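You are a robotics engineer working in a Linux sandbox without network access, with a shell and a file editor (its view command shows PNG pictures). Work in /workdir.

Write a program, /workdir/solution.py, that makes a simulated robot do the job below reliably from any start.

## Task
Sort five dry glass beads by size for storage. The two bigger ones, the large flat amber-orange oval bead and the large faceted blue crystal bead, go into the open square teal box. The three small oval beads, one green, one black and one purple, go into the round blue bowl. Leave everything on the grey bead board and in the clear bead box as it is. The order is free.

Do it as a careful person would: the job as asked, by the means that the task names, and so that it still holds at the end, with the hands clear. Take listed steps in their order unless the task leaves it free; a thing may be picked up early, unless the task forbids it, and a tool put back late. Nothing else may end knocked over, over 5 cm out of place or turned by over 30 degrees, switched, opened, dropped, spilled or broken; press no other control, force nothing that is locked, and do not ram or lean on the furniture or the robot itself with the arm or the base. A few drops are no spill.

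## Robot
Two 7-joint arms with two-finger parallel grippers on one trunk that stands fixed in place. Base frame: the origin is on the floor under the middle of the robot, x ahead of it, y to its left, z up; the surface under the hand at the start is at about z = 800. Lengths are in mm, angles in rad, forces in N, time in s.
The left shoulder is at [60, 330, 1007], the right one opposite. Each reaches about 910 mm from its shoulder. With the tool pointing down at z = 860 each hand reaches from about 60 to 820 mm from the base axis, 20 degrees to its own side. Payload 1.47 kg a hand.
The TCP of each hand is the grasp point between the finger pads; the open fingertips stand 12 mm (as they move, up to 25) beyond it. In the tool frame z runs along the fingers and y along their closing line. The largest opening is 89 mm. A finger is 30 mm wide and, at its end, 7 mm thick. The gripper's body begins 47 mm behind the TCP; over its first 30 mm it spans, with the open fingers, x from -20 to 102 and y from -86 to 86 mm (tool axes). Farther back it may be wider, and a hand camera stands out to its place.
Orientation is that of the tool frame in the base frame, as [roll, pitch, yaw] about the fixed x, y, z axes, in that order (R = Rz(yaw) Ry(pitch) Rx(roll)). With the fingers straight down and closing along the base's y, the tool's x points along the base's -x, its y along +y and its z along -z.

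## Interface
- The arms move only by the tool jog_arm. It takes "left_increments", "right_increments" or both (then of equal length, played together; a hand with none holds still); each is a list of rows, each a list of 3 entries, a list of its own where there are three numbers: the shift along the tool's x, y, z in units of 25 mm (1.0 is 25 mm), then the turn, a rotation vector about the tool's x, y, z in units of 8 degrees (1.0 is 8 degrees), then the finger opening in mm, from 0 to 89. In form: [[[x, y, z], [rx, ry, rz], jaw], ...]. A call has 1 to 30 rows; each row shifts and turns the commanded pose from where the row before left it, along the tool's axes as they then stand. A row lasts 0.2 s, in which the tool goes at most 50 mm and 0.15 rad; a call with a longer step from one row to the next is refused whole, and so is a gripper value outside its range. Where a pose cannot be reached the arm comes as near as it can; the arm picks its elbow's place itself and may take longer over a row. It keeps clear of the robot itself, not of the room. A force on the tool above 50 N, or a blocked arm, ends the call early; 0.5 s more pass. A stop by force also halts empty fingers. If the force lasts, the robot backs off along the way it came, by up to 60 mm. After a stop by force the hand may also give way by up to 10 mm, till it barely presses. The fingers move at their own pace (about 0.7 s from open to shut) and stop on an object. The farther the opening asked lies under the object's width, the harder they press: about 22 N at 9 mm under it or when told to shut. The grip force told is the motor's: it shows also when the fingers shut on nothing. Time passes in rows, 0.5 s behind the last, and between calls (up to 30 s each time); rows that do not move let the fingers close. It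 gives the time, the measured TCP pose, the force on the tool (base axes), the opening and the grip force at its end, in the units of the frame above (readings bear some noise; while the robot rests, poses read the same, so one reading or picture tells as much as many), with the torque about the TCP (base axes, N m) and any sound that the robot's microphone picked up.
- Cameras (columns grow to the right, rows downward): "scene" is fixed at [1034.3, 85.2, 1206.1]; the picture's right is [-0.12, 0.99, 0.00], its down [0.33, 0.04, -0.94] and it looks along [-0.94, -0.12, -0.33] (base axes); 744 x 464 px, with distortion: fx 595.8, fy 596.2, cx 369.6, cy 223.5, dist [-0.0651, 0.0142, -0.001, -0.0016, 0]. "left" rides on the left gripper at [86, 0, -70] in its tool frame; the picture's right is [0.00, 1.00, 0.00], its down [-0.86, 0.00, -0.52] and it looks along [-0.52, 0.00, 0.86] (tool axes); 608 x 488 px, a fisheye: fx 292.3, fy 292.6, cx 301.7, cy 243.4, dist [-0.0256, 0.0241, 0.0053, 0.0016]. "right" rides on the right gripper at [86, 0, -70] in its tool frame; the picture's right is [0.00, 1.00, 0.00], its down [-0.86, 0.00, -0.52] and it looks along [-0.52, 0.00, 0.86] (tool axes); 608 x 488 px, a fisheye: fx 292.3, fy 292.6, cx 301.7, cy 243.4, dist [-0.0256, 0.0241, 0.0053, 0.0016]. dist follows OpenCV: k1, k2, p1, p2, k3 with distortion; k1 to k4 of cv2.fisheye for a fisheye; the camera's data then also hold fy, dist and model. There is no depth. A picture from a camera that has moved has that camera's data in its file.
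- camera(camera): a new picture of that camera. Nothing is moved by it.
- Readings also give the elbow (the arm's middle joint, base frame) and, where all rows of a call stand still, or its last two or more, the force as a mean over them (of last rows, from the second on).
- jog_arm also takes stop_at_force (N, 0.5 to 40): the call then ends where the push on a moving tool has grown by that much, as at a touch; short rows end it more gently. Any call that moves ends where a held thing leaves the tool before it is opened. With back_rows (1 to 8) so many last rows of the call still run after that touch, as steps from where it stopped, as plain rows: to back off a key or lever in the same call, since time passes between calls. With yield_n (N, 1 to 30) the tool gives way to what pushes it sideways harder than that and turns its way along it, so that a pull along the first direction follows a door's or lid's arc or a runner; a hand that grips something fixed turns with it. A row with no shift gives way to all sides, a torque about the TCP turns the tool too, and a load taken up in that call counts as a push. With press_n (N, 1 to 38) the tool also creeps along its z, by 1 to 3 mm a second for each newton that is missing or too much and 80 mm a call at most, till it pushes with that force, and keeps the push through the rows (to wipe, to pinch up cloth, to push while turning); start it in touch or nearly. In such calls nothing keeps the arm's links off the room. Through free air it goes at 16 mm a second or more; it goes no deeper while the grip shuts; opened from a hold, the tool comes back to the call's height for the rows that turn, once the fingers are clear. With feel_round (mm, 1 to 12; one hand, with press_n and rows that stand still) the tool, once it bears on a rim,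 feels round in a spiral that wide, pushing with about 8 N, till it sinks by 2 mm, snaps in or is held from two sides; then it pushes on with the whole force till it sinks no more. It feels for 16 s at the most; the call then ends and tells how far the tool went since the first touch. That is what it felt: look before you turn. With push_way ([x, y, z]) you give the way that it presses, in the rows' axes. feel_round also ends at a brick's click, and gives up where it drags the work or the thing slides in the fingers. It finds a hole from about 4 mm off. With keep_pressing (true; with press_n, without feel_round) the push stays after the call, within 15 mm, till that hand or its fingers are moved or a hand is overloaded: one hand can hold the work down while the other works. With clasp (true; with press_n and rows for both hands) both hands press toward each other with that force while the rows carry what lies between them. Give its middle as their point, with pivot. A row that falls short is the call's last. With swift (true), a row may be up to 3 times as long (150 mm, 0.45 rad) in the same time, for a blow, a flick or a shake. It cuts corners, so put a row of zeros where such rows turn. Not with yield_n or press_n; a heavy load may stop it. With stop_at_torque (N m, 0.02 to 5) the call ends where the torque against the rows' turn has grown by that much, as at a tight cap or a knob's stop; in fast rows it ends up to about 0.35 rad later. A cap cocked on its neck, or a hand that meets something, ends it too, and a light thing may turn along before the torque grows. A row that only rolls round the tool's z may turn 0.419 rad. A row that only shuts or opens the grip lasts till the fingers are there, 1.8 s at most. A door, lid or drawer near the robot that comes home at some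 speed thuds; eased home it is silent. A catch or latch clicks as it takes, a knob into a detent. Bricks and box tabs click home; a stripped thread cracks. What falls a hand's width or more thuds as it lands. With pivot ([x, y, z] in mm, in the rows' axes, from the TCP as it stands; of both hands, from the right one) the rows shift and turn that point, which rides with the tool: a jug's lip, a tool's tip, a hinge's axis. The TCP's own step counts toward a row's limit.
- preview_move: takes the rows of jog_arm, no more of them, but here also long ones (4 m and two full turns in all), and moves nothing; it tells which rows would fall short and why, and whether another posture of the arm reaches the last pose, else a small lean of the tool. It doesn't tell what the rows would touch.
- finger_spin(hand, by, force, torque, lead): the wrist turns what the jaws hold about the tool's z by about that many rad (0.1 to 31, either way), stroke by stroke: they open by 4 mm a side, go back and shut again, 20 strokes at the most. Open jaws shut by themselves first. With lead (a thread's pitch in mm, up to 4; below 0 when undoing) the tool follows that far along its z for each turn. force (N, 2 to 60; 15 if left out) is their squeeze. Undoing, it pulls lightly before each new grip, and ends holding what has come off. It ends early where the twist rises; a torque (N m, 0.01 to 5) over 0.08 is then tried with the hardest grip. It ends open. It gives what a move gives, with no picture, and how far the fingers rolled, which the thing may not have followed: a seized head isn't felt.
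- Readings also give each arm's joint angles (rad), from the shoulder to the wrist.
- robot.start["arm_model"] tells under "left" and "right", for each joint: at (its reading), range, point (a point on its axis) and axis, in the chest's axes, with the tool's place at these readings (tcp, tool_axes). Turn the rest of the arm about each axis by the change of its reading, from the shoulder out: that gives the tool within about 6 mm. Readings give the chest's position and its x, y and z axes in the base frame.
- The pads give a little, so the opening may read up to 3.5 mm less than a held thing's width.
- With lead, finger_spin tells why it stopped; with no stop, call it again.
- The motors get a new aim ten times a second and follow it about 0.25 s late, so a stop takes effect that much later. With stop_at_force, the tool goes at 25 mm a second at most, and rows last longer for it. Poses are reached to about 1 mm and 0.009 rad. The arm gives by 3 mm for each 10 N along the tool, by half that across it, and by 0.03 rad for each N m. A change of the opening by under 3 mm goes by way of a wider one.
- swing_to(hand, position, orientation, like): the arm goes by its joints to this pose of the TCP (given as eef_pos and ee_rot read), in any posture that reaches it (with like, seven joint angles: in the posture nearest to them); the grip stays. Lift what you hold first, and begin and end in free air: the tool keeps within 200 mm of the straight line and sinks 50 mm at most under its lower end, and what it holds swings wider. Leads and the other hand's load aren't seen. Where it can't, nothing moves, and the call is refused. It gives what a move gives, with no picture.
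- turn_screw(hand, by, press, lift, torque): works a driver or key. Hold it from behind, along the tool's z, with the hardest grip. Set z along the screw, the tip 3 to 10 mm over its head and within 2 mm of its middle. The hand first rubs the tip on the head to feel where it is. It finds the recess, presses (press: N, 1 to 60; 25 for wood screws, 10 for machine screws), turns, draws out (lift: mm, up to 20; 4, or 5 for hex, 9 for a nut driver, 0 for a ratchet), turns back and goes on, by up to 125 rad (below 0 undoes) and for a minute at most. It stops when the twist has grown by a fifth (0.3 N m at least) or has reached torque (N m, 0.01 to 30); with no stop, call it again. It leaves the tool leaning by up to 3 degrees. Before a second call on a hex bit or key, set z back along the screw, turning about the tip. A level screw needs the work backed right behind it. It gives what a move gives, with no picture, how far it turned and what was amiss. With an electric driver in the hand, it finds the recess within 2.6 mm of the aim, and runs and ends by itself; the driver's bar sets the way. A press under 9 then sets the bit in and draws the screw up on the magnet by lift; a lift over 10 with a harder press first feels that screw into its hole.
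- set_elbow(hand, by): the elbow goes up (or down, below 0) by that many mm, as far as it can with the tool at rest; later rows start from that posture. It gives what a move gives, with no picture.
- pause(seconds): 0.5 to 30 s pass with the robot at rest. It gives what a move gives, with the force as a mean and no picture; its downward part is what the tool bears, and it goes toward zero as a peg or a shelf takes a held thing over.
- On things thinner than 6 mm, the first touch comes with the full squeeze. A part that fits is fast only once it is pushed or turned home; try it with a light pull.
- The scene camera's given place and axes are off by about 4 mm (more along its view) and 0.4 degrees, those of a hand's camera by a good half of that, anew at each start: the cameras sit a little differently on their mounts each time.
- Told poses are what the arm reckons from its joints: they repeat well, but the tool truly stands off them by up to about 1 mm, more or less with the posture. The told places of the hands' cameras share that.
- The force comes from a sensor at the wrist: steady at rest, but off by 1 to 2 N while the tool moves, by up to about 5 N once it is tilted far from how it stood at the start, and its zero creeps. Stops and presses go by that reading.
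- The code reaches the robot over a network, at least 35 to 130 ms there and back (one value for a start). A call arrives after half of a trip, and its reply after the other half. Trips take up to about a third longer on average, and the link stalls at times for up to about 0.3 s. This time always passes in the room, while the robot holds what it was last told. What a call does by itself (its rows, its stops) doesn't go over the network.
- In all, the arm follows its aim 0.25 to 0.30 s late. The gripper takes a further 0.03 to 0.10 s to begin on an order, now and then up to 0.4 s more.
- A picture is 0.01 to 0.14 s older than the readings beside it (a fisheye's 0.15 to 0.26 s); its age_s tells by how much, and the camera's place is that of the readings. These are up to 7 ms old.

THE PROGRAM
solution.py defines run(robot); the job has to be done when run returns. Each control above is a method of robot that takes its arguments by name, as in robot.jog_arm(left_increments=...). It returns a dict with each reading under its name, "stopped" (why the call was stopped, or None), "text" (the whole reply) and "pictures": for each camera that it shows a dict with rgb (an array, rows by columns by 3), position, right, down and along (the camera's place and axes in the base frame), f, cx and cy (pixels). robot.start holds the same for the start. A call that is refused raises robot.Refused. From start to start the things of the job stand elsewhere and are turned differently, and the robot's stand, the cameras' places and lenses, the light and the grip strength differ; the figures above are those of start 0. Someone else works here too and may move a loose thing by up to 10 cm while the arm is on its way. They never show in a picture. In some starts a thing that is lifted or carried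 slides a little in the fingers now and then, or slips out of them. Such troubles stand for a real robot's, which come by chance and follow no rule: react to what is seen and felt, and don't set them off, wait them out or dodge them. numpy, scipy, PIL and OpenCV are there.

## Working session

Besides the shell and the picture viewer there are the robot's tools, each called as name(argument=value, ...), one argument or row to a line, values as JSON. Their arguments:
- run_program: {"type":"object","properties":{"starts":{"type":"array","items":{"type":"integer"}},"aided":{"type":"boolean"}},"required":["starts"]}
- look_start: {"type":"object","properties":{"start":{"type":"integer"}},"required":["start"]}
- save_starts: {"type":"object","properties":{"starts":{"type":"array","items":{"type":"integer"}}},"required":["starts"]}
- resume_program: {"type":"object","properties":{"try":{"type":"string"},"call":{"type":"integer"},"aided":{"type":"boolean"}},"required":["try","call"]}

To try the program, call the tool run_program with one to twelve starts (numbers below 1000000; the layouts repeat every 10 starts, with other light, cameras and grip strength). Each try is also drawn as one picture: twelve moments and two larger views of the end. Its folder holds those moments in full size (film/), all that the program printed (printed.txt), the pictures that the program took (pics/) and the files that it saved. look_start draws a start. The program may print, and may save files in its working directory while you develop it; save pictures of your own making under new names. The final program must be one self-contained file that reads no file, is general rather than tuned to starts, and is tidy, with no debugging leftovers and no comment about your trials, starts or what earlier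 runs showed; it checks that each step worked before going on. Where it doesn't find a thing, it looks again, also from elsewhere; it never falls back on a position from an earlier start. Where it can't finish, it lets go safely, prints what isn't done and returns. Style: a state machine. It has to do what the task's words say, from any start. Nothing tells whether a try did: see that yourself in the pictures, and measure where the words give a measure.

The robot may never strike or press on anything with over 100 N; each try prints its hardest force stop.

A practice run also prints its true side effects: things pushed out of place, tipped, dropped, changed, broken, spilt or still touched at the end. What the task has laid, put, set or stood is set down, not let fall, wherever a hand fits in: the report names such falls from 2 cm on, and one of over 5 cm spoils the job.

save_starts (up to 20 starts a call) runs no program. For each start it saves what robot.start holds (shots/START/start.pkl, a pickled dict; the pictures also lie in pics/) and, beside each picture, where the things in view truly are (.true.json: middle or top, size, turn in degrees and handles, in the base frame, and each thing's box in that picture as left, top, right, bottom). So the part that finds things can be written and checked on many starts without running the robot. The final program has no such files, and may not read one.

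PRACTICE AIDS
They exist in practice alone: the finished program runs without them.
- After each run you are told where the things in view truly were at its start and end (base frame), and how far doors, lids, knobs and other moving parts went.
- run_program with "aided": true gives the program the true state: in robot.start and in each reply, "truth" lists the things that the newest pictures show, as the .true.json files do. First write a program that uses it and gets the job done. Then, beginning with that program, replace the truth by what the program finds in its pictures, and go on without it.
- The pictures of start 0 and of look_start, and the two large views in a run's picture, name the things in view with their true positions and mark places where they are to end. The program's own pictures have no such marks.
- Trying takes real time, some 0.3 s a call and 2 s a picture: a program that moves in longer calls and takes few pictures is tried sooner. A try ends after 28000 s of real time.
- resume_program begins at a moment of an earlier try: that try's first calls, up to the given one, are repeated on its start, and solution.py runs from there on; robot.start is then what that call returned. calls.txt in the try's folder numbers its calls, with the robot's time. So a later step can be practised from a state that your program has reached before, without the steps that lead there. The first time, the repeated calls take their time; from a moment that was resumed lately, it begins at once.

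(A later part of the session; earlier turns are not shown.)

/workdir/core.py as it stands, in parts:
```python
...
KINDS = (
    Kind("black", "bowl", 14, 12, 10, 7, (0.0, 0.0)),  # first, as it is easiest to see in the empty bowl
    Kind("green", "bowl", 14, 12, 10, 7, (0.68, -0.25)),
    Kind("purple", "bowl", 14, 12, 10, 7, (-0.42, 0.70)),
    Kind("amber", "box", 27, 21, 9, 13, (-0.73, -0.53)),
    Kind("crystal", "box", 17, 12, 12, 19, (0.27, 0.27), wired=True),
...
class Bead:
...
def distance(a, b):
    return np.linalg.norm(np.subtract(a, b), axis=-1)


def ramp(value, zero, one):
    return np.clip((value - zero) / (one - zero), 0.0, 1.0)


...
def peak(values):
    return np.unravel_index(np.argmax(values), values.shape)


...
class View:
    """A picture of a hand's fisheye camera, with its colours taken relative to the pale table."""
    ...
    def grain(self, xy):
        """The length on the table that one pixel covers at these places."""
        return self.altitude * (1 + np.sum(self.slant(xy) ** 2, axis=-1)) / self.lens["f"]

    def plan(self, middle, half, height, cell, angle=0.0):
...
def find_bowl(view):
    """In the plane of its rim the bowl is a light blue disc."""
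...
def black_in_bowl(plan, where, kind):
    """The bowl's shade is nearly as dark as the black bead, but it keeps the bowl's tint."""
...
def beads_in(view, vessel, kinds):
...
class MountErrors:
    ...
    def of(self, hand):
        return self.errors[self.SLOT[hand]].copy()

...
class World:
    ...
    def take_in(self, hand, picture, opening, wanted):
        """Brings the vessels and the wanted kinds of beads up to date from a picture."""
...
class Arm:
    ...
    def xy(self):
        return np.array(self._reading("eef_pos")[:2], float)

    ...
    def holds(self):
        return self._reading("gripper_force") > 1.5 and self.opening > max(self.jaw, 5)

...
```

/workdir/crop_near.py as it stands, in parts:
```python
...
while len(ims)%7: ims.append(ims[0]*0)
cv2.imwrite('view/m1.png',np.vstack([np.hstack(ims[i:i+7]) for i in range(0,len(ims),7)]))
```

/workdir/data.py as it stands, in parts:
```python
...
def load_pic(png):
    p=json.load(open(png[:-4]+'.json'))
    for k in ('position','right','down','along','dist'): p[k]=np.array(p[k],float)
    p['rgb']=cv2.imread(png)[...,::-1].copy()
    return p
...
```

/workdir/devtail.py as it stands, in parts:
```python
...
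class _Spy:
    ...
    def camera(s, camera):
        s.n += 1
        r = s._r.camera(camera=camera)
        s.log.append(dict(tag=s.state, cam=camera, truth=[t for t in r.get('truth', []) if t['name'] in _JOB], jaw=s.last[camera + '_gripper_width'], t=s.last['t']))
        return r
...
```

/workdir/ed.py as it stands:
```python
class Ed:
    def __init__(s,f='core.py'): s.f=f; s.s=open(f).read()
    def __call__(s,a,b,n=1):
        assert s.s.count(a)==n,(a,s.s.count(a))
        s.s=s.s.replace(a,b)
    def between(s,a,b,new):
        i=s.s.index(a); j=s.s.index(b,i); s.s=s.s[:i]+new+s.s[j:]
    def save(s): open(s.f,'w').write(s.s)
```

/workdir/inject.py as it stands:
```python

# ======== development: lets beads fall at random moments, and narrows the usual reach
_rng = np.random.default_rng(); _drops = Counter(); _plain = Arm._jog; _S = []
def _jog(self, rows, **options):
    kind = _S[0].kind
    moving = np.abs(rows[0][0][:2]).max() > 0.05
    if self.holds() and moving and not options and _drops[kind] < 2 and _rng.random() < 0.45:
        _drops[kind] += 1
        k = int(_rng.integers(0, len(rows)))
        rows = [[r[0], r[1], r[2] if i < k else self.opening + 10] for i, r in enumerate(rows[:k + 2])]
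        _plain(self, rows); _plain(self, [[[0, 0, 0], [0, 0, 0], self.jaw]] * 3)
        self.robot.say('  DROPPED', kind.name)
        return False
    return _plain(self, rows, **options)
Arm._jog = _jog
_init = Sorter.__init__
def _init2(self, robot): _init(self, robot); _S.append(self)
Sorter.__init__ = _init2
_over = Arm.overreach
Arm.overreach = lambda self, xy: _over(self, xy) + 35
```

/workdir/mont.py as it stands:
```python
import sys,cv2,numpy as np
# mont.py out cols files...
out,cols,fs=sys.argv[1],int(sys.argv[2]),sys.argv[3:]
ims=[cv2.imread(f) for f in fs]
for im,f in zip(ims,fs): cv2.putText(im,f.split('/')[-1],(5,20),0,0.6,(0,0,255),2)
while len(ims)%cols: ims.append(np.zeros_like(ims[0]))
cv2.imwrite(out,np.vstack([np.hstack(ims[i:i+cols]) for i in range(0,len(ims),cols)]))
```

View /workdir/runs/013_start37/film.png

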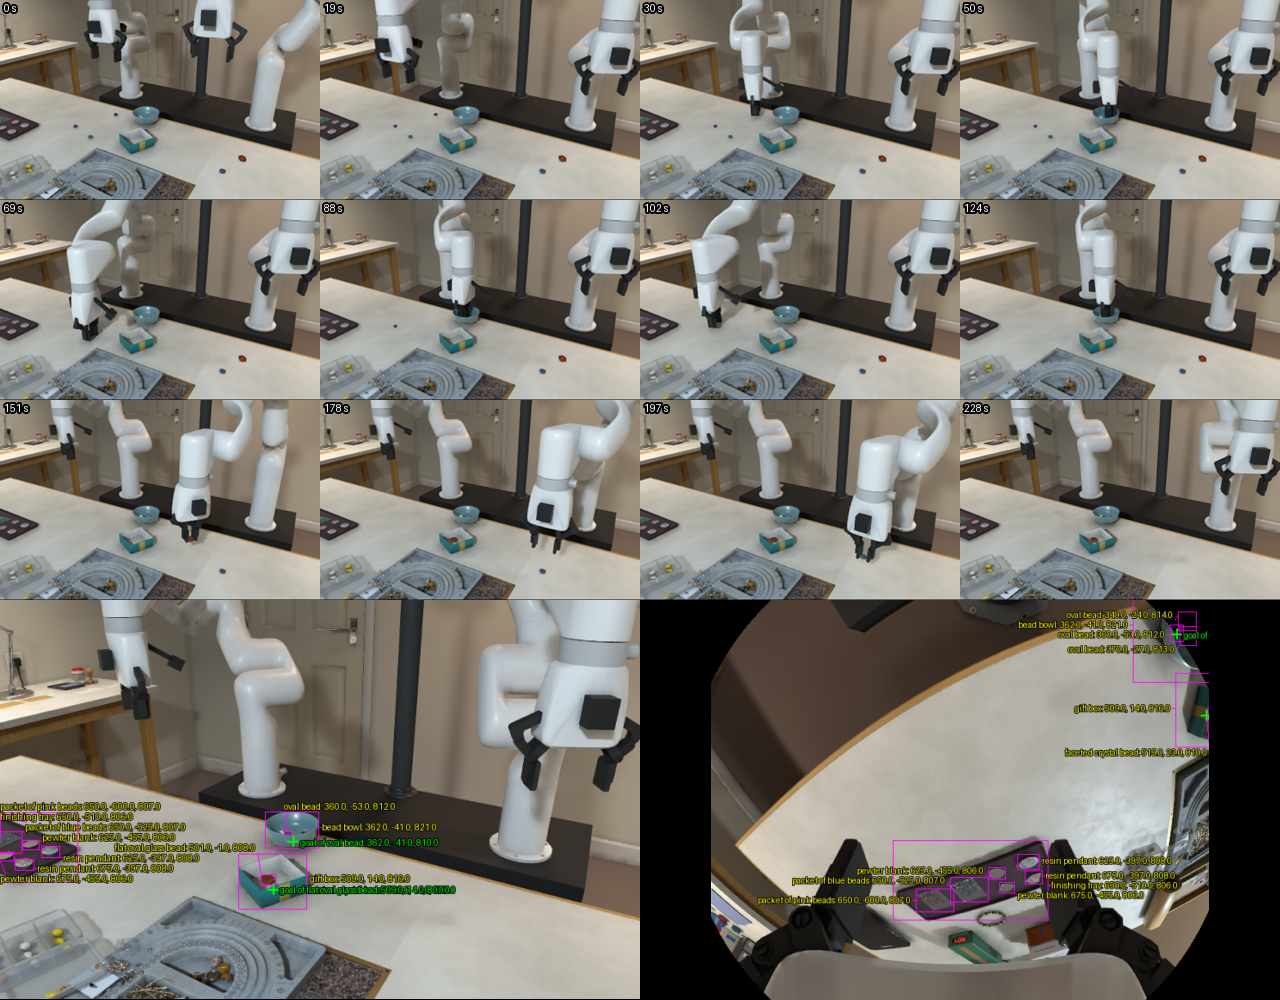

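```bash
cd /workdir && for s in 30 32 34 35; do python3 - $s <<'E'
import sys,re,json
s=sys.argv[1]; L=open(f'runs/013_start{s}/trace.txt').read().split('\n')
idx=[i for i,l in enumerate(L) if l.startswith('STATE grasp')]
for i in idx:
    j=next(k for k in range(i+1,len(L)) if L[k].startswith('STATE'))
    if 'choose' in L[j]:
        print('-----',s)
        k=next(k for k in range(j,len(L)) if L[k].startswith('STATE grasp'))
        for l in L[i-3:k+1]:
            l=re.sub(r' q [-0-9. ]+ F',' F',l); l=re.sub('stopped in row.*','TOUCH',l); l=re.sub(r'(\.[0-9])[0-9]{3,}',r'\1',l); print(l[:170])
E
done
```

```text
----- 30
  33 LOOK r box(475,63) s1.45 e1.7; green@table(506,-104) s1.00 e0.6
  34 r t=63.7 [505.8, -103.7, 873.9] yaw 1.394 w 29.4 g 0.1 F -0.3  
  35 LOOK r green@table(506,-104) s1.00 e0.2
STATE grasp green right Spot(xy=array([ 506.0, -104.1]), heading=np.float64(-1.7), opening=30, height=0.0)
  36 r t=66.5 [505.8, -103.7, 874.0] yaw 1.393 w 29.4 g 0.2 F 0.0  
  37 r t=69.2 [505.2, -104.2, 834.5] yaw 1.393 w 29.4 g 0.1 F 0.0  
  38 r t=71.5 [505.9, -104.0, 825.2] yaw 1.393 w 29.4 g 0.4 F 0.5 TOUCH
  39 r t=72.3 [505.8, -105.1, 826.0] yaw 1.393 w 29.4 g 0.0 F 0.2  
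  40 r t=73.9 [505.8, -104.6, 826.0] yaw 1.393 w 0.0 g 22.6 F 0.1  
  41 r t=75.4 [505.8, -104.6, 826.0] yaw 1.393 w 30.1 g 0.0 F 0.1  
STATE choose green right 
STATE aim green right 
  42 r t=77.2 [505.3, -104.2, 873.9] yaw 1.393 w 30.1 g 0.0 F -0.1  
  43 r t=78.8 [505.9, -103.5, 900.6] yaw 1.927 w 30.1 g 0.1 F 0.0  
  44 LOOK r green@table(454,-64) s1.00 e0.6; purple@table(394,-232) s1.00 e0.5
  45 r t=82.5 [454.9, -64.2, 899.9] yaw 1.392 w 30.1 g 0.0 F -0.1  
  46 LOOK r box(475,63) s1.70 e1.6; green@table(454,-64) s1.00 e1.3
  47 r t=85.5 [454.2, -63.6, 873.8] yaw 1.395 w 30.1 g 0.1 F 0.2  
  48 LOOK r box(477,62) s1.70 e0.8; green@table(455,-65) s1.00 e0.7
STATE grasp green right Spot(xy=array([455.3, -64.5]), heading=np.float64(-1.8), opening=30, height=0.0)
----- 32
  57 LOOK r purple@table(566,-289) s1.00 e4.6
  58 r t=101.4 [566.6, -288.5, 874.3] yaw 2.004 w 29.5 g 0.0 F 0.3  
  59 LOOK r purple@table(566,-286) s1.00 e2.0
STATE grasp purple right Spot(xy=array([ 566.2, -285.9]), heading=np.float64(-1.1), opening=30, height=0.0)
  60 r t=103.2 [566.5, -285.1, 873.8] yaw 2.005 w 29.5 g 0.0 F 0.5  
  61 r t=105.8 [566.1, -285.0, 834.5] yaw 2.005 w 29.5 g 0.1 F 0.2  
  62 r t=108.2 [566.3, -285.8, 824.6] yaw 2.004 w 29.5 g 0.1 F 0.4 TOUCH
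  63 r t=109.0 [566.2, -285.7, 825.7] yaw 2.005 w 29.5 g 0.0 F 0.3  
  64 r t=110.3 [566.2, -285.7, 825.7] yaw 2.005 w 0.0 g 22.6 F 0.3  
  65 r t=111.9 [566.2, -285.7, 825.7] yaw 2.005 w 30.0 g 0.0 F 0.3  
STATE choose purple right 
STATE aim purple right 
  66 r t=113.9 [565.6, -285.0, 874.6] yaw 2.005 w 30.0 g 0.0 F 0.2  
  67 r t=115.5 [566.5, -286.0, 900.5] yaw 1.485 w 30.0 g 0.0 F 0.0  
  68 LOOK r purple@table(485,-321) s1.00 e2.1
  69 r t=119.0 [485.9, -321.4, 899.5] yaw 2.351 w 30.0 g 0.1 F 0.3  
  70 LOOK r purple@table(486,-321) s1.00 e1.7
  71 r t=121.3 [485.7, -321.9, 874.3] yaw 2.096 w 30.0 g 0.0 F 0.4  
  72 LOOK r purple@table(487,-322) s1.00 e2.0
STATE grasp purple right Spot(xy=array([ 486.6, -321.9]), heading=np.float64(-1.1), opening=30, height=0.0)
----- 34
  55 LOOK r purple@table(570,-256) s1.00 e2.1
  56 r t=97.7 [570.7, -255.5, 873.9] yaw -3.051 w 29.6 g 0.0 F 0.1  
  57 LOOK r purple@table(571,-254) s1.00 e45.8
STATE grasp purple right Spot(xy=array([ 570.5, -254.0]), heading=np.float64(-0.1), opening=30, height=0.0)
  58 r t=100.4 [569.5, -254.3, 873.6] yaw 2.969 w 29.6 g 0.0 F -0.7  
  59 r t=103.0 [569.4, -253.5, 833.8] yaw 2.969 w 29.6 g 0.0 F 0.1  
  60 r t=105.3 [569.6, -253.8, 825.0] yaw 2.969 w 29.6 g 0.1 F 0.1 TOUCH
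  61 r t=106.2 [569.4, -254.1, 825.9] yaw 2.969 w 29.6 g 0.2 F -0.6  
  62 r t=107.7 [569.4, -254.5, 825.8] yaw 2.969 w 0.0 g 17.9 F 0.0  
  63 r t=109.5 [569.4, -254.5, 825.9] yaw 2.969 w 30.0 g 0.1 F 0.1  
STATE choose purple right 
STATE aim purple right 
  64 r t=111.4 [569.4, -253.8, 874.2] yaw 2.967 w 30.0 g 0.0 F -0.5  
  65 r t=113.1 [570.3, -253.8, 900.0] yaw 2.443 w 30.0 g 0.0 F -0.2  
  66 LOOK r 
STATE choose purple right 
STATE search purple right 
  67 r t=116.0 [597.1, -258.6, 940.0] yaw 2.967 w 88.8 g 0.1 F -0.1  
  68 LOOK r purple@table(661,-245) s1.00 e1.4
STATE choose purple right 
STATE aim purple right 
  69 r t=119.2 [661.1, -245.0, 900.1] yaw -3.058 w 30.4 g 0.1 F -0.3  
  70 LOOK r purple@table(661,-244) s1.00 e1.4
  71 r t=125.3 [660.4, -244.5, 872.6] yaw 0.875 w 30.4 g 0.1 F -0.3  
  72 LOOK r purple@table(662,-245) s1.00 e0.9
STATE grasp purple right Spot(xy=array([ 661.9, -244.9  ]), heading=np.float64(-2.7), opening=30, height=0.0)
----- 35
  60 LOOK r purple@table(627,-299) s1.00 e2.4
  61 r t=104.8 [626.5, -299.2, 874.8] yaw 0.698 w 30.4 g 0.0 F -0.3  
  62 LOOK r purple@table(628,-299) s1.00 e28.9
STATE grasp purple right Spot(xy=array([ 627.8, -298.9]), heading=np.float64(-2.4), opening=30, height=0.0)
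  63 r t=106.4 [627.6, -298.6, 873.3] yaw 0.7 w 30.4 g 0.1 F 0.2  
  64 r t=109.0 [627.7, -298.9, 833.7] yaw 0.7 w 30.4 g 0.1 F 0.1  
  65 r t=111.3 [628.3, -298.7, 824.9] yaw 0.7 w 30.4 g 0.0 F 0.4 TOUCH
  66 r t=112.1 [627.8, -299.0, 825.9] yaw 0.7 w 30.4 g 0.1 F 0.1  
  67 r t=113.7 [627.9, -298.9, 825.9] yaw 0.7 w 0.0 g 20.0 F -0.1  
  68 r t=115.3 [627.9, -298.9, 825.9] yaw 0.7 w 29.9 g 0.1 F -0.1  
STATE choose purple right 
STATE aim purple right 
  69 r t=117.2 [628.0, -298.8, 874.2] yaw 0.7 w 29.9 g 0.0 F 0.1  
  70 r t=118.8 [627.8, -298.4, 900.6] yaw 1.22 w 29.9 g 0.1 F 0.2  
  71 LOOK r purple@table(579,-243) s1.00 e1.8
  72 r t=121.9 [578.3, -243.0, 899.7] yaw 0.698 w 29.9 g 0.1 F 0.0  
  73 LOOK r purple@table(579,-243) s1.00 e1.3
  74 r t=124.5 [580.0, -243.1, 873.8] yaw 0.698 w 29.9 g 0.1 F 0.1  
  75 LOOK r purple@table(580,-244) s1.00 e0.5
STATE grasp purple right Spot(xy=array([ 579.5, -243.6]), heading=np.float64(-2.4), opening=30, height=0.0)
```

```bash
cd /workdir && cp core.py core_v4.py && cp core.py solution.py && python3 -c "import solution" && (python3 -m pyflakes solution.py 2>/dev/null; grep -n "open(\|truth\|print(" solution.py; awk 'length>120{print FNR": "length}' solution.py)
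```

```text
871:                print(f"The robot refused a call: {reason}")
878:                print(f"Not done: the {kind.name} bead was not seen in the {kind.goal}.")
880:            print("Done: the three small beads are in the bowl and the two big ones in the box.")
```

run_program(
  starts=[100,101,102,103,104,105,106,107,108,109],
)

```text
start 100: the program ran to its end; ended at 246 s after 153 calls; force stops 0; side effects: none; picture: runs/014_start100/film.png
truly, at the start (base frame, mm): faceted crystal bead middle [406.0, 224.0, 807.0], turned -72.0 degrees; gift box middle [476.0, 62.0, 816.0], turned 172.0 degrees; flat oval glass bead middle [358.0, 185.0, 804.0], turned -109.0 degrees; oval bead middle [506.0, -104.0, 805.0], turned 80.0 degrees; bead bowl middle [352.0, 85.0, 821.0], turned 114.0 degrees; oval bead middle [307.0, -120.0, 805.0], turned -124.0 degrees; oval bead middle [394.0, -232.0, 805.0], turned -117.0 degrees; flower glass bead middle [644.0, 54.0, 808.0], turned 18.0 degrees; bronze coin bead middle [664.0, 65.0, 806.0], turned -115.0 degrees; long packet of beads middle [703.0, 211.0, 803.0], turned -87.0 degrees; oval clasp middle [716.0, 83.0, 813.0], turned -85.0 degrees; crystal slider bead middle [722.0, 67.0, 814.0], turned -136.0 degrees; bead board middle [720.0, 50.0, 808.0], turned -90.0 degrees; tangle of findings middle [730.0, 71.0, 807.0], turned -90.0 degrees; tangle of findings middle [730.0, 26.0, 807.0], turned -90.0 degrees; silver cuff middle [622.0, 485.0, 816.0], turned -180.0 degrees
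truly, at the end (base frame, mm): faceted crystal bead middle [471.0, 69.0, 809.0], turned 31.0 degrees; gift box middle [476.0, 62.0, 816.0], turned 172.0 degrees; flat oval glass bead middle [474.0, 47.0, 808.0], turned -93.0 degrees; oval bead middle [351.0, 76.0, 812.0], turned 83.0 degrees; bead bowl middle [353.0, 86.0, 821.0], turned 115.0 degrees; oval bead middle [361.0, 98.0, 812.0], turned -122.0 degrees; oval bead middle [334.0, 98.0, 813.0], turned 153.0 degrees; resin pendant middle [575.0, -397.0, 808.0], turned -90.0 degrees; pewter blank middle [575.0, -455.0, 806.0], turned -90.0 degrees; resin pendant middle [625.0, -397.0, 808.0], turned -90.0 degrees; packet of blue beads middle [600.0, -525.0, 807.0], turned -90.0 degrees; finishing tray middle [600.0, -510.0, 806.0], turned -90.0 degrees; pewter blank middle [625.0, -455.0, 806.0], turned -90.0 degrees; packet of pink beads middle [600.0, -600.0, 807.0], turned -90.0 degrees; freshly tied bangle middle [730.0, -530.0, 804.0], turned 180.0 degrees; long packet of beads middle [703.0, 211.0, 803.0], turned -87.0 degrees
truly, parts that move: bead box lid turns from 0 (shut) to 180 (open) degrees: 180 at the start, 180 to 180 on the way, 180 at the end
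Done: the three small beads are in the bowl and the two big ones in the box.

start 101: the program ran to its end; ended at 207 s after 129 calls; force stops 0; side effects: none; picture: runs/014_start101/film.png
truly, at the start (base frame, mm): faceted crystal bead middle [491.0, 224.0, 807.0], turned 36.0 degrees; gift box middle [305.0, 223.0, 816.0], turned -143.0 degrees; flat oval glass bead middle [421.0, 221.0, 804.0], turned 99.0 degrees; oval bead middle [461.0, -134.0, 805.0], turned 139.0 degrees; bead bowl middle [359.0, 66.0, 821.0], turned 179.0 degrees; oval bead middle [397.0, -122.0, 805.0], turned -96.0 degrees; oval bead middle [447.0, -288.0, 805.0], turned -27.0 degrees; resin pendant middle [575.0, -347.0, 808.0], turned -90.0 degrees; foil glass bead middle [648.0, 118.0, 809.0], turned -98.0 degrees; flower glass bead middle [644.0, 104.0, 808.0], turned 18.0 degrees; heart bead middle [656.0, 131.0, 806.0], turned -82.0 degrees; bronze coin bead middle [664.0, 115.0, 806.0], turned -115.0 degrees; packet of two rings middle [686.0, -11.0, 817.0], turned -138.0 degrees; resin pendant middle [625.0, -347.0, 808.0], turned -90.0 degrees; small heart bead middle [667.0, 101.0, 809.0], turned -20.0 degrees; long packet of beads middle [703.0, 261.0, 803.0], turned -87.0 degrees
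truly, at the end (base frame, mm): faceted crystal bead middle [297.0, 235.0, 810.0], turned 66.0 degrees; gift box middle [305.0, 223.0, 816.0], turned -143.0 degrees; flat oval glass bead middle [316.0, 209.0, 808.0], turned 130.0 degrees; oval bead middle [357.0, 78.0, 812.0], turned 99.0 degrees; bead bowl middle [359.0, 64.0, 821.0], turned 177.0 degrees; oval bead middle [356.0, 53.0, 812.0], turned -93.0 degrees; oval bead middle [371.0, 53.0, 813.0], turned 2.0 degrees; pewter blank middle [575.0, -405.0, 806.0], turned -90.0 degrees; resin pendant middle [575.0, -347.0, 808.0], turned -90.0 degrees; packet of blue beads middle [600.0, -475.0, 807.0], turned -90.0 degrees; finishing tray middle [600.0, -460.0, 806.0], turned -90.0 degrees; pewter blank middle [625.0, -405.0, 806.0], turned -90.0 degrees; resin pendant middle [625.0, -347.0, 808.0], turned -90.0 degrees; packet of pink beads middle [600.0, -550.0, 807.0], turned -90.0 degrees; flower brooch middle [572.0, 595.0, 810.0], turned -90.0 degrees; silver cuff middle [622.0, 535.0, 816.0], turned 180.0 degrees
Done: the three small beads are in the bowl and the two big ones in the box.

start 102: the program ran to its end; ended at 248 s after 147 calls; force stops 0; side effects: none; picture: runs/014_start102/film.png
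truly, at the start (base frame, mm): faceted crystal bead middle [617.0, 270.0, 807.0], turned -171.0 degrees; gift box middle [575.0, -6.0, 816.0], turned 84.0 degrees; flat oval glass bead middle [425.0, 231.0, 804.0], turned 86.0 degrees; oval bead middle [614.0, -179.0, 805.0], turned -103.0 degrees; bead bowl middle [445.0, 53.0, 821.0], turned -110.0 degrees; oval bead middle [453.0, -217.0, 805.0], turned -94.0 degrees; oval bead middle [566.0, -284.0, 805.0], turned 125.0 degrees
truly, at the end (base frame, mm): faceted crystal bead middle [578.0, 14.0, 810.0], turned -147.0 degrees; gift box middle [575.0, -6.0, 816.0], turned 84.0 degrees; flat oval glass bead middle [573.0, -22.0, 808.0], turned 91.0 degrees; oval bead middle [450.0, 45.0, 812.0], turned -91.0 degrees; bead bowl middle [447.0, 53.0, 821.0], turned -107.0 degrees; oval bead middle [447.0, 67.0, 812.0], turned -91.0 degrees; oval bead middle [439.0, 50.0, 813.0], turned -112.0 degrees; resin pendant middle [675.0, -447.0, 808.0], turned -90.0 degrees; flower brooch middle [672.0, 495.0, 810.0], turned -90.0 degrees; pewter blank middle [675.0, -505.0, 806.0], turned -90.0 degrees; repair tray middle [700.0, 500.0, 807.0], turned -90.0 degrees; silver cuff middle [722.0, 435.0, 816.0], turned 180.0 degrees; resin pendant middle [725.0, -447.0, 808.0], turned -90.0 degrees; packet of blue beads middle [700.0, -575.0, 807.0], turned -90.0 degrees; gold bangle middle [700.0, 565.0, 810.0], turned -90.0 degrees; finishing tray middle [700.0, -560.0, 806.0], turned -90.0 degrees
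Done: the three small beads are in the bowl and the two big ones in the box.

start 103: the program ran to its end; ended at 245 s after 142 calls; force stops 0; side effects: none; picture: runs/014_start103/film.png
truly, at the start (base frame, mm): faceted crystal bead middle [571.0, 242.0, 807.0], turned -25.0 degrees; gift box middle [403.0, 2.0, 816.0], turned -24.0 degrees; flat oval glass bead middle [405.0, 262.0, 804.0], turned 170.0 degrees; oval bead middle [475.0, -106.0, 805.0], turned -81.0 degrees; bead bowl middle [535.0, 19.0, 821.0], turned -11.0 degrees; oval bead middle [418.0, -127.0, 805.0], turned 34.0 degrees; oval bead middle [470.0, -283.0, 805.0], turned -71.0 degrees; resin pendant middle [625.0, -397.0, 808.0], turned -90.0 degrees; packet of two rings middle [736.0, -61.0, 817.0], turned -138.0 degrees; resin pendant middle [675.0, -397.0, 808.0], turned -90.0 degrees; pewter blank middle [625.0, -455.0, 806.0], turned -90.0 degrees; head pin middle [688.0, 50.0, 812.0], turned 105.0 degrees; flower glass bead middle [694.0, 54.0, 808.0], turned 18.0 degrees; small bag of spacers middle [769.0, -45.0, 818.0], turned 180.0 degrees; foil glass bead middle [698.0, 68.0, 809.0], turned -98.0 degrees; pewter blank middle [675.0, -455.0, 806.0], turned -90.0 degrees
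truly, at the end (base frame, mm): faceted crystal bead middle [409.0, 15.0, 810.0], turned 41.0 degrees; gift box middle [403.0, 2.0, 816.0], turned -24.0 degrees; flat oval glass bead middle [396.0, -10.0, 808.0], turned -119.0 degrees; oval bead middle [522.0, 15.0, 812.0], turned 74.0 degrees; bead bowl middle [537.0, 20.0, 821.0], turned -11.0 degrees; oval bead middle [543.0, 23.0, 812.0], turned 27.0 degrees; oval bead middle [541.0, 5.0, 812.0], turned 86.0 degrees; resin pendant middle [625.0, -397.0, 808.0], turned -90.0 degrees; pewter blank middle [625.0, -455.0, 806.0], turned -90.0 degrees; flower brooch middle [622.0, 545.0, 810.0], turned -90.0 degrees; packet of blue beads middle [650.0, -525.0, 807.0], turned -90.0 degrees; resin pendant middle [675.0, -397.0, 808.0], turned -90.0 degrees; finishing tray middle [650.0, -510.0, 806.0], turned -90.0 degrees; pewter blank middle [675.0, -455.0, 806.0], turned -90.0 degrees; silver cuff middle [672.0, 485.0, 816.0], turned 180.0 degrees; repair tray middle [650.0, 550.0, 807.0], turned -90.0 degrees
Done: the three small beads are in the bowl and the two big ones in the box.

start 104: the program ran to its end; ended at 238 s after 141 calls; force stops 0; side effects: none; picture: runs/014_start104/film.png
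truly, at the start (base frame, mm): faceted crystal bead middle [522.0, 281.0, 807.0], turned 20.0 degrees; gift box middle [396.0, 70.0, 816.0], turned 61.0 degrees; flat oval glass bead middle [384.0, 183.0, 804.0], turned -43.0 degrees; oval bead middle [538.0, -175.0, 805.0], turned -100.0 degrees; bead bowl middle [535.0, -9.0, 821.0], turned 90.0 degrees; oval bead middle [507.0, -216.0, 805.0], turned 158.0 degrees; oval bead middle [570.0, -254.0, 805.0], turned -168.0 degrees; resin pendant middle [625.0, -447.0, 808.0], turned -90.0 degrees; packet of two rings middle [736.0, -111.0, 817.0], turned -138.0 degrees; head pin middle [688.0, 0.0, 812.0], turned 105.0 degrees; foil glass bead middle [697.0, 18.0, 809.0], turned -98.0 degrees; flower glass bead middle [694.0, 4.0, 808.0], turned 18.0 degrees; resin pendant middle [675.0, -447.0, 808.0], turned -90.0 degrees; heart bead middle [706.0, 31.0, 806.0], turned -82.0 degrees; long packet of beads middle [753.0, 161.0, 803.0], turned -87.0 degrees; silver cuff middle [672.0, 435.0, 816.0], turned 180.0 degrees
truly, at the end (base frame, mm): faceted crystal bead middle [383.0, 76.0, 810.0], turned 101.0 degrees; gift box middle [396.0, 70.0, 816.0], turned 61.0 degrees; flat oval glass bead middle [408.0, 63.0, 808.0], turned -26.0 degrees; oval bead middle [543.0, -17.0, 812.0], turned -68.0 degrees; bead bowl middle [535.0, -8.0, 821.0], turned 89.0 degrees; oval bead middle [531.0, -5.0, 813.0], turned 138.0 degrees; oval bead middle [544.0, 10.0, 812.0], turned 77.0 degrees; resin pendant middle [625.0, -447.0, 808.0], turned -90.0 degrees; flower brooch middle [622.0, 495.0, 810.0], turned -90.0 degrees; pewter blank middle [625.0, -505.0, 806.0], turned -90.0 degrees; repair tray middle [650.0, 500.0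, 807.0], turned -90.0 degrees; silver cuff middle [672.0, 435.0, 816.0], turned 180.0 degrees; resin pendant middle [675.0, -447.0, 808.0], turned -90.0 degrees; gold bangle middle [650.0, 565.0, 810.0], turned -90.0 degrees; pewter blank middle [675.0, -505.0, 806.0], turned -90.0 degrees; packet of blue beads middle [650.0, -575.0, 807.0], turned -90.0 degrees
Done: the three small beads are in the bowl and the two big ones in the box.

start 105: the program ran to its end; ended at 221 s after 129 calls; force stops 0; side effects: none; picture: runs/014_start105/film.png
truly, at the start (base frame, mm): faceted crystal bead middle [630.0, 275.0, 807.0], turned 41.0 degrees; gift box middle [426.0, 92.0, 816.0], turned 39.0 degrees; flat oval glass bead middle [564.0, 290.0, 804.0], turned -71.0 degrees; oval bead middle [580.0, -150.0, 805.0], turned -90.0 degrees; bead bowl middle [584.0, -46.0, 821.0], turned 12.0 degrees; oval bead middle [506.0, -166.0, 805.0], turned 78.0 degrees; oval bead middle [627.0, -297.0, 805.0], turned 36.0 degrees; resin pendant middle [675.0, -397.0, 808.0], turned -90.0 degrees; head pin middle [738.0, 50.0, 812.0], turned 105.0 degrees; foil glass bead middle [748.0, 68.0, 809.0], turned -98.0 degrees; flower glass bead middle [744.0, 54.0, 808.0], turned 18.0 degrees; heart bead middle [756.0, 81.0, 806.0], turned -82.0 degrees; bronze coin bead middle [764.0, 65.0, 806.0], turned -115.0 degrees
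truly, at the end (base frame, mm): faceted crystal bead middle [416.0, 100.0, 810.0], turned 76.0 degrees; gift box middle [426.0, 92.0, 816.0], turned 39.0 degrees; flat oval glass bead middle [435.0, 81.0, 808.0], turned -48.0 degrees; oval bead middle [584.0, -56.0, 812.0], turned -90.0 degrees; bead bowl middle [585.0, -45.0, 821.0], turned 11.0 degrees; oval bead middle [586.0, -35.0, 812.0], turned 82.0 degrees; oval bead middle [586.0, -33.0, 822.0], turned -3.0 degrees; resin pendant middle [675.0, -397.0, 808.0], turned -90.0 degrees; pewter blank middle [675.0, -455.0, 806.0], turned -90.0 degrees; flower brooch middle [672.0, 545.0, 810.0], turned -90.0 degrees; packet of blue beads middle [700.0, -525.0, 807.0], turned -90.0 degrees; finishing tray middle [700.0, -510.0, 806.0], turned -90.0 degrees; resin pendant middle [725.0, -397.0, 808.0], turned -90.0 degrees; pewter blank middle [725.0, -455.0, 806.0], turned -90.0 degrees; silver cuff middle [722.0, 485.0, 816.0], turned 180.0 degrees; repair tray middle [700.0, 550.0, 807.0], turned -90.0 degrees
Done: the three small beads are in the bowl and the two big ones in the box.

start 106: the program ran to its end; ended at 215 s after 129 calls; force stops 0; side effects: none; picture: runs/014_start106/film.png
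truly, at the start (base frame, mm): faceted crystal bead middle [470.0, 201.0, 807.0], turned -118.0 degrees; gift box middle [310.0, -45.0, 816.0], turned 170.0 degrees; flat oval glass bead middle [296.0, 152.0, 804.0], turned 69.0 degrees; oval bead middle [444.0, -193.0, 805.0], turned -122.0 degrees; bead bowl middle [417.0, 84.0, 821.0], turned 39.0 degrees; oval bead middle [374.0, -215.0, 805.0], turned 12.0 degrees; oval bead middle [462.0, -368.0, 805.0], turned 92.0 degrees; head pin middle [638.0, 0.0, 812.0], turned 105.0 degrees; foil glass bead middle [647.0, 18.0, 809.0], turned -98.0 degrees; flower glass bead middle [644.0, 4.0, 808.0], turned 18.0 degrees; heart bead middle [656.0, 31.0, 806.0], turned -82.0 degrees; bronze coin bead middle [664.0, 15.0, 806.0], turned -115.0 degrees; spiral bead middle [676.0, 13.0, 806.0], turned -90.0 degrees; small heart bead middle [667.0, 1.0, 809.0], turned -20.0 degrees; long packet of beads middle [703.0, 161.0, 803.0], turned -87.0 degrees; oval clasp middle [716.0, 33.0, 813.0], turned -85.0 degrees
truly, at the end (base frame, mm): faceted crystal bead middle [311.0, -26.0, 810.0], turned -135.0 degrees; gift box middle [310.0, -45.0, 816.0], turned 170.0 degrees; flat oval glass bead middle [307.0, -59.0, 808.0], turned 118.0 degrees; oval bead middle [403.0, 87.0, 812.0], turned 179.0 degrees; bead bowl middle [416.0, 85.0, 821.0], turned 37.0 degrees; oval bead middle [426.0, 87.0, 812.0], turned -19.0 degrees; oval bead middle [420.0, 67.0, 814.0], turned 67.0 degrees; resin pendant middle [575.0, -447.0, 808.0], turned -90.0 degrees; flower brooch middle [572.0, 495.0, 810.0], turned -90.0 degrees; pewter blank middle [575.0, -505.0, 806.0], turned -90.0 degrees; silver cuff middle [622.0, 435.0, 816.0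], turned 180.0 degrees; repair tray middle [600.0, 500.0, 807.0], turned -90.0 degrees; resin pendant middle [625.0, -447.0, 808.0], turned -90.0 degrees; pewter blank middle [625.0, -505.0, 806.0], turned -90.0 degrees; gold bangle middle [600.0, 565.0, 810.0], turned -90.0 degrees; finishing tray middle [600.0, -560.0, 806.0], turned -90.0 degrees
Done: the three small beads are in the bowl and the two big ones in the box.

start 107: the program ran to its end; ended at 221 s after 128 calls; force stops 0; side effects: none; picture: runs/014_start107/film.png
truly, at the start (base frame, mm): faceted crystal bead middle [505.0, 297.0, 807.0], turned -76.0 degrees; gift box middle [509.0, 14.0, 816.0], turned 152.0 degrees; flat oval glass bead middle [424.0, 330.0, 804.0], turned 35.0 degrees; oval bead middle [555.0, -141.0, 805.0], turned 103.0 degrees; bead bowl middle [367.0, -39.0, 821.0], turned -128.0 degrees; oval bead middle [383.0, -170.0, 805.0], turned -64.0 degrees; oval bead middle [529.0, -239.0, 805.0], turned -70.0 degrees
truly, at the end (base frame, mm): faceted crystal bead middle [513.0, 21.0, 810.0], turned -5.0 degrees; gift box middle [509.0, 14.0, 816.0], turned 152.0 degrees; flat oval glass bead middle [502.0, -2.0, 808.0], turned 63.0 degrees; oval bead middle [360.0, -28.0, 812.0], turned 104.0 degrees; bead bowl middle [366.0, -40.0, 821.0], turned -129.0 degrees; oval bead middle [373.0, -52.0, 812.0], turned -58.0 degrees; oval bead middle [354.0, -51.0, 812.0], turned -110.0 degrees; resin pendant middle [625.0, -397.0, 808.0], turned -90.0 degrees; pewter blank middle [625.0, -455.0, 806.0], turned -90.0 degrees; packet of blue beads middle [650.0, -525.0, 807.0], turned -90.0 degrees; resin pendant middle [675.0, -397.0, 808.0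], turned -90.0 degrees; finishing tray middle [650.0, -510.0, 806.0], turned -90.0 degrees; pewter blank middle [675.0, -455.0, 806.0], turned -90.0 degrees; repair tray middle [650.0, 550.0, 807.0], turned -90.0 degrees; packet of pink beads middle [650.0, -600.0, 807.0], turned -90.0 degrees
Done: the three small beads are in the bowl and the two big ones in the box.

start 108: the program ran to its end; ended at 221 s after 129 calls; force stops 0; side effects: none; picture: runs/014_start108/film.png
truly, at the start (base frame, mm): faceted crystal bead middle [464.0, 242.0, 807.0], turned 9.0 degrees; gift box middle [478.0, 71.0, 816.0], turned -47.0 degrees; flat oval glass bead middle [423.0, 320.0, 804.0], turned 8.0 degrees; oval bead middle [526.0, -88.0, 805.0], turned -158.0 degrees; bead bowl middle [341.0, 79.0, 821.0], turned -116.0 degrees; oval bead middle [424.0, -59.0, 805.0], turned 89.0 degrees; oval bead middle [466.0, -223.0, 805.0], turned -159.0 degrees; head pin middle [638.0, 100.0, 812.0], turned 105.0 degrees; foil glass bead middle [648.0, 118.0, 809.0], turned -98.0 degrees; flower glass bead middle [644.0, 104.0, 808.0], turned 18.0 degrees; heart bead middle [656.0, 131.0, 806.0], turned -82.0 degrees; bronze coin bead middle [664.0, 115.0, 806.0], turned -115.0 degrees; long packet of beads middle [703.0, 261.0, 803.0], turned -87.0 degrees; spiral bead middle [676.0, 113.0, 806.0], turned -90.0 degrees
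truly, at the end (base frame, mm): faceted crystal bead middle [487.0, 81.0, 810.0], turned -9.0 degrees; gift box middle [478.0, 71.0, 816.0], turned -47.0 degrees; flat oval glass bead middle [468.0, 61.0, 808.0], turned 46.0 degrees; oval bead middle [348.0, 97.0, 812.0], turned -98.0 degrees; bead bowl middle [346.0, 80.0, 821.0], turned -118.0 degrees; oval bead middle [349.0, 70.0, 812.0], turned 103.0 degrees; oval bead middle [333.0, 85.0, 813.0], turned -174.0 degrees; pewter blank middle [575.0, -405.0, 806.0], turned -90.0 degrees; resin pendant middle [575.0, -347.0, 808.0], turned -90.0 degrees; packet of blue beads middle [600.0, -475.0, 807.0], turned -90.0 degrees; finishing tray middle [600.0, -460.0, 806.0], turned -90.0 degrees; pewter blank middle [625.0, -405.0, 806.0], turned -90.0 degrees; packet of pink beads middle [600.0, -550.0, 807.0], turned -90.0 degrees; flower brooch middle [572.0, 595.0, 810.0], turned -90.0 degrees; silver cuff middle [622.0, 535.0, 816.0], turned 180.0 degrees; repair tray middle [600.0, 600.0, 807.0], turned -90.0 degrees
truly, parts that move: bead box lid turns from 0 (shut) to 180 (open) degrees: 180 at the start, 180 to 180 on the way, 180 at the end
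Done: the three small beads are in the bowl and the two big ones in the box.

start 109: the program ran to its end; ended at 221 s after 130 calls; force stops 0; side effects: none; picture: runs/014_start109/film.png
truly, at the start (base frame, mm): faceted crystal bead middle [612.0, 274.0, 807.0], turned -179.0 degrees; gift box middle [480.0, 124.0, 816.0], turned -164.0 degrees; flat oval glass bead middle [512.0, 227.0, 804.0], turned 48.0 degrees; oval bead middle [571.0, -104.0, 805.0], turned 90.0 degrees; bead bowl middle [504.0, -9.0, 821.0], turned 172.0 degrees; oval bead middle [393.0, -144.0, 805.0], turned -16.0 degrees; oval bead middle [534.0, -244.0, 805.0], turned 137.0 degrees; plain brass bar middle [645.0, 730.0, 803.0], turned -90.0 degrees; flower brooch middle [672.0, 545.0, 810.0], turned -90.0 degrees; gold bangle middle [700.0, 615.0, 810.0], turned -90.0 degrees; repair tray middle [700.0, 550.0, 807.0], turned -90.0 degrees
truly, at the end (base frame, mm): faceted crystal bead middle [497.0, 129.0, 810.0], turned 169.0 degrees; gift box middle [480.0, 124.0, 816.0], turned -164.0 degrees; flat oval glass bead middle [466.0, 120.0, 808.0], turned 19.0 degrees; oval bead middle [510.0, -5.0, 812.0], turned 32.0 degrees; bead bowl middle [503.0, -8.0, 821.0], turned 176.0 degrees; oval bead middle [493.0, -13.0, 812.0], turned -6.0 degrees; oval bead middle [506.0, -30.0, 813.0], turned 17.0 degrees; resin pendant middle [675.0, -397.0, 808.0], turned -90.0 degrees; pewter blank middle [675.0, -455.0, 806.0], turned -90.0 degrees; flower brooch middle [672.0, 545.0, 810.0], turned -90.0 degrees; packet of blue beads middle [700.0, -525.0, 807.0], turned -90.0 degrees; finishing tray middle [700.0, -510.0, 806.0], turned -90.0 degrees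; resin pendant middle [725.0, -397.0, 808.0], turned -90.0 degrees; pewter blank middle [725.0, -455.0, 806.0], turned -90.0 degrees; silver cuff middle [722.0, 485.0, 816.0], turned 180.0 degrees; repair tray middle [700.0, 550.0, 807.0], turned -90.0 degrees
Done: the three small beads are in the bowl and the two big ones in the box.
```

```bash
cd /workdir && ls runs/014_start105/pics | grep png | tr '\n' ' '; python3 - <<'E'
import glob
from data import *; from core import *
fs=[f for f in sorted(glob.glob('runs/014_start105/pics/*.png')) if '/000' not in f]
ims=[]
for f in fs:
    p=load_pic(f); v=View(p,30,np.zeros(6)); b=find_bowl(v)
    if b.score<.5 or v.grain(b.xy)>1.3: continue
    pl=v.plan(b.xy,55,12.,.5); G=pl.light+(pl.a-pl.b)/3; rgb=np.exp(np.dstack([G+pl.b,G,G-pl.a]))
    im=np.clip(rgb*450,0,255).astype(np.uint8).copy()
    for x in beads_in(v,b,KINDS[:3]):
        c=((x.xy-b.xy+55)*2)[::-1].astype(int); cv2.circle(im,tuple(map(int,c)),16,{'black':(0,0,255),'green':(0,255,0),'purple':(255,0,255)}[x.kind.name],1); cv2.putText(im,'%.2f'%x.score,(int(c[0])+14,int(c[1])),0,.4,(0,0,255),1)
    cv2.putText(im,f[-13:-4],(1,12),0,.45,(0,0,255),1); ims.append(im)
while len(ims)%6: ims.append(ims[0]*0)
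cv2.imwrite('view/m1.png',np.vstack([np.hstack(ims[i:i+6]) for i in range(0,len(ims),6)]))
E
```

```text
000_left.png 000_right.png 000_scene.png 003_right.png 006_right.png 007_left.png 010_left.png 014_right.png 017_right.png 028_right.png 031_right.png 039_right.png 042_right.png 044_right.png 056_right.png 058_right.png 067_right.png 070_right.png 072_right.png 083_right.png 086_right.png 094_right.png 098_left.png 100_left.png 111_left.png 113_left.png 122_left.png 124_left.png 127_left.png 140_left.png 143_left.png 151_left.png 153_left.png 156_right.png 
```

View /workdir/view/m1.png

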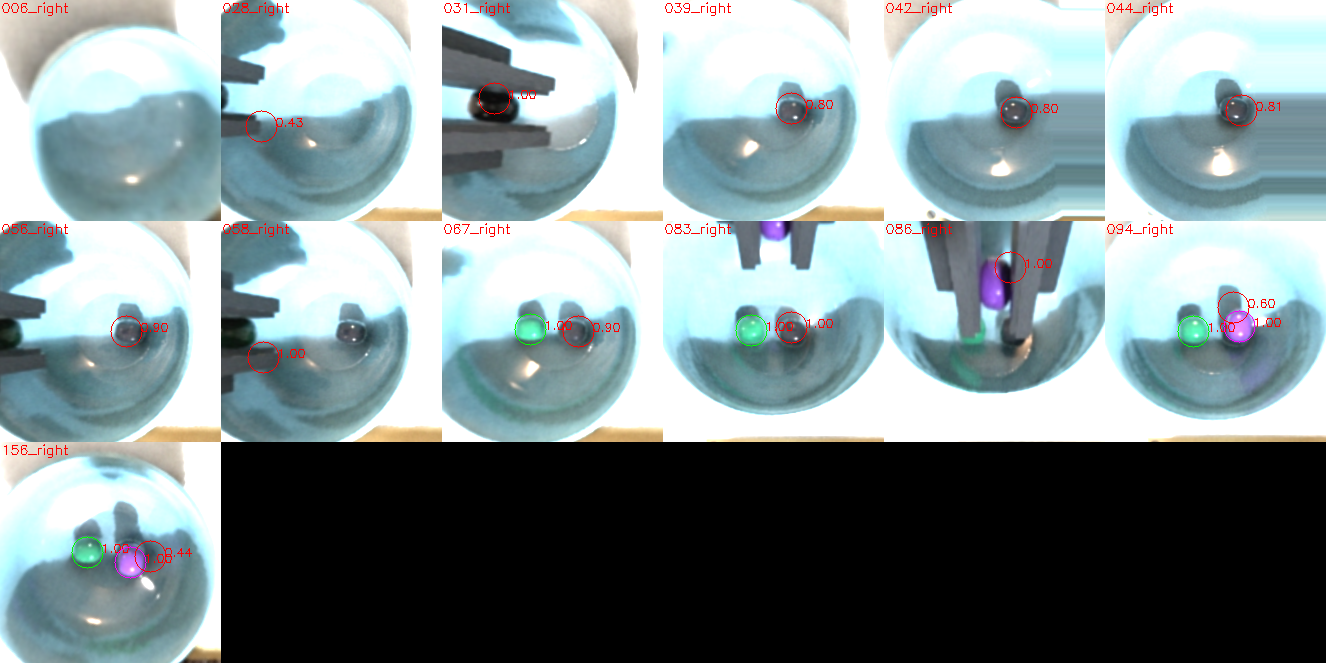

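```bash
cd /workdir && python3 - <<'E'
import glob
from data import *; from core import *
for n,jaw in ((39,89),(42,30),(44,30),(56,11.6),(58,11.6),(67,89),(83,11.6),(86,11.6),(94,89),(156,89)):
    v=View(load_pic(f'runs/014_start105/pics/{n:03d}_right.png'),jaw,np.zeros(6)); b=find_bowl(v)
    print(n,b.xy.round(),[(x.kind.name,x.xy.round().tolist(),round(x.score,2)) for x in beads_in(v,b,KINDS[:3])])
E
grep -h "black@bowl" runs/013_*/trace.txt | grep -o "black@bowl[^;]*" | awk '{print $NF}' | sed 's/e//' | sort -n | awk '{a[NR]=$1} END{print NR, a[int(NR*.5)], a[int(NR*.75)], a[int(NR*.9)], a[NR]}'
for s in 31 34 37; do echo; grep -h "STATE [a-z_]* \|black@bowl" runs/013_start$s/trace.txt | awk '/STATE/{st=$2" "$3} /black@bowl/{match($0,/black@bowl[^;]*/); print st, substr($0,RSTART,RLENGTH)}' | tr '\n' ';'; done
```

```text
39 [586. -41.] [('black', [585.0, -33.0], 0.8)]
42 [587. -43.] [('black', [588.0, -32.0], 0.8)]
44 [587. -44.] [('black', [587.0, -31.0], 0.81)]
56 [587. -43.] [('black', [587.0, -35.0], 0.9)]
58 [586. -42.] [('black', [586.0, -34.0], 0.92)]
67 [587. -42.] [('green', [586.0, -54.0], 1.0), ('black', [587.0, -30.0], 0.9)]
83 [587. -42.] [('green', [587.0, -53.0], 1.0), ('black', [585.0, -33.0], 1.0)]
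86 [587. -42.] [('black', [599.0, -33.0], 0.41)]
94 [588. -43.] [('green', [587.0, -54.0], 1.0), ('purple', [585.0, -31.0], 1.0), ('black', [575.0, -33.0], 0.58)]
156 [586. -43.] [('green', [586.0, -54.0], 1.0), ('purple', [591.0, -32.0], 1.0), ('black', [588.0, -23.0], 0.44)]
118 3.3 5.1 6.2 12.4

check black black@bowl(362,86) s0.95 e1.0;line_up green black@bowl(362,86) s0.81 e1.1;line_up green black@bowl(362,86) s0.89 e1.1;check green black@bowl(361,86) s0.51 e1.2;line_up purple black@bowl(362,85) s0.63 e1.0;line_up purple black@bowl(365,81) s0.83 e5.4;check purple black@bowl(343,72) s0.55 e8.2;verify crystal black@bowl(368,87) s0.88 e5.1;
check black black@bowl(525,-4) s1.00 e2.1;line_up green black@bowl(525,-4) s1.00 e2.1;line_up green black@bowl(524,-4) s1.00 e1.6;check green black@bowl(523,-3) s1.00 e1.6;line_up purple black@bowl(525,-4) s1.00 e2.2;line_up purple black@bowl(551,-6) s0.67 e12.4;check purple black@bowl(524,-5) s1.00 e2.8;verify crystal black@bowl(526,-3) s1.00 e2.0;
check black black@bowl(352,-25) s0.95 e3.0;line_up green black@bowl(351,-24) s0.94 e3.0;line_up green black@bowl(352,-25) s0.93 e2.8;check green black@bowl(351,-24) s0.91 e1.7;line_up purple black@bowl(352,-24) s0.79 e1.2;line_up purple black@bowl(353,-25) s0.92 e2.5;check purple black@bowl(348,-26) s0.94 e1.9;line_up amber black@bowl(374,-30) s1.00 e5.6;verify crystal black@bowl(348,-24) s1.00 e1.0;
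```

```bash
cd /workdir && python3 - <<'E'
from ed import Ed
e=Ed()
e('''    return Bead(kind, plan.xy[peak(evidence)], 0.0, "bowl", float(ramp(evidence.max(), 0.55, 1.1)))
''','''    found = []
    while evidence.max() > 0.77:
        found.append(Bead(kind, plan.xy[peak(evidence)], 0.0, "bowl", float(ramp(evidence.max(), 0.55, 1.1))))
        evidence[distance(plan.xy, found[-1].xy) < kind.width] = 0
    return found
''')
e('''            return found + [bead for bead in [black_in_bowl(plan, where, kind)] if bead.score > 0.4]
''','''            return found + black_in_bowl(plan, where, kind)
''')
e('''    def take_in(self, hand, picture, opening, wanted):
        """Brings the vessels and the wanted kinds of beads up to date from a picture."""
        view = View(picture, opening, self.mounts.of(hand))
''','''    def take_in(self, arm, picture, wanted):
        """Brings the vessels and the wanted kinds of beads up to date from a picture of this arm's camera."""
        hand = arm.hand
        view = View(picture, arm.opening, self.mounts.of(hand))
''')
e('''            if vessel.name in self.fresh and view.grain(vessel.xy) < 1.6:
''','''            if vessel.name in self.fresh and view.grain(vessel.xy) < 1.6 and not arm.holds():  # a load hides too much
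''')
e('''b.score - distance(b.xy, before.xy) / 100)''','''b.score - distance(b.xy, before.xy) / 30)''')
e('''        picture = self.robot.camera(camera=arm.hand)["pictures"][arm.hand]
        self.world.take_in(arm.hand, picture, arm.opening, wanted)
''','''        self.world.take_in(arm, self.robot.camera(camera=arm.hand)["pictures"][arm.hand], wanted)
''')
e.save()
E
awk 'length>120{print FNR": "length}' core.py; cat core.py devtail.py inject.py > solution.py; python3 -c "import solution"; tail -30 runs/014_start100/calls.txt | head -5; grep -c . runs/014_start100/calls.txt; ls runs/014_start100/pics | grep png | tr '\n' ' '
```

```text
124 204.0 s jog_arm
125 204.0 s camera
126 206.0 s jog_arm
127 208.6 s jog_arm
128 210.9 s jog_arm
153
000_left.png 000_right.png 000_scene.png 003_right.png 006_right.png 007_left.png 010_left.png 014_right.png 016_right.png 027_right.png 030_right.png 038_right.png 041_right.png 043_right.png 055_right.png 057_right.png 066_right.png 069_right.png 071_right.png 082_right.png 085_right.png 093_right.png 097_left.png 099_left.png 110_left.png 112_left.png 121_left.png 123_left.png 125_left.png 139_left.png 141_left.png 144_left.png 150_left.png 152_left.png 167_left.png 170_left.png 178_left.png 180_left.png 182_left.png 
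```

```bash
cd /workdir && P=runs/014_start100/pics; python3 mont.py view/m1.png 4 $P/123_left.png $P/125_left.png $P/139_left.png $P/141_left.png $P/144_left.png $P/150_left.png $P/152_left.png $P/178_left.png; sed -n 104,140p runs/014_start100/calls.txt | tr '\n' ';'
```

```text
104 172.4 s jog_arm;105 174.6 s jog_arm;106 175.4 s jog_arm;107 176.8 s jog_arm;108 178.0 s jog_arm;109 179.2 s jog_arm;110 180.3 s jog_arm;111 181.9 s jog_arm;112 183.4 s jog_arm;113 184.6 s jog_arm;114 184.6 s camera;115 187.9 s jog_arm;116 187.9 s camera;117 190.3 s jog_arm;118 190.3 s camera;119 192.4 s jog_arm;120 195.2 s jog_arm;121 196.8 s jog_arm;122 201.6 s jog_arm;123 201.6 s camera;124 204.0 s jog_arm;125 204.0 s camera;126 206.0 s jog_arm;127 208.6 s jog_arm;128 210.9 s jog_arm;129 211.7 s jog_arm;130 212.9 s jog_arm;131 214.1 s jog_arm;132 215.2 s jog_arm;133 216.4 s jog_arm;134 217.6 s jog_arm;135 218.8 s jog_arm;136 220.4 s jog_arm;137 222.3 s jog_arm;138 224.1 s jog_arm;139 224.1 s camera;140 225.9 s jog_arm;
```

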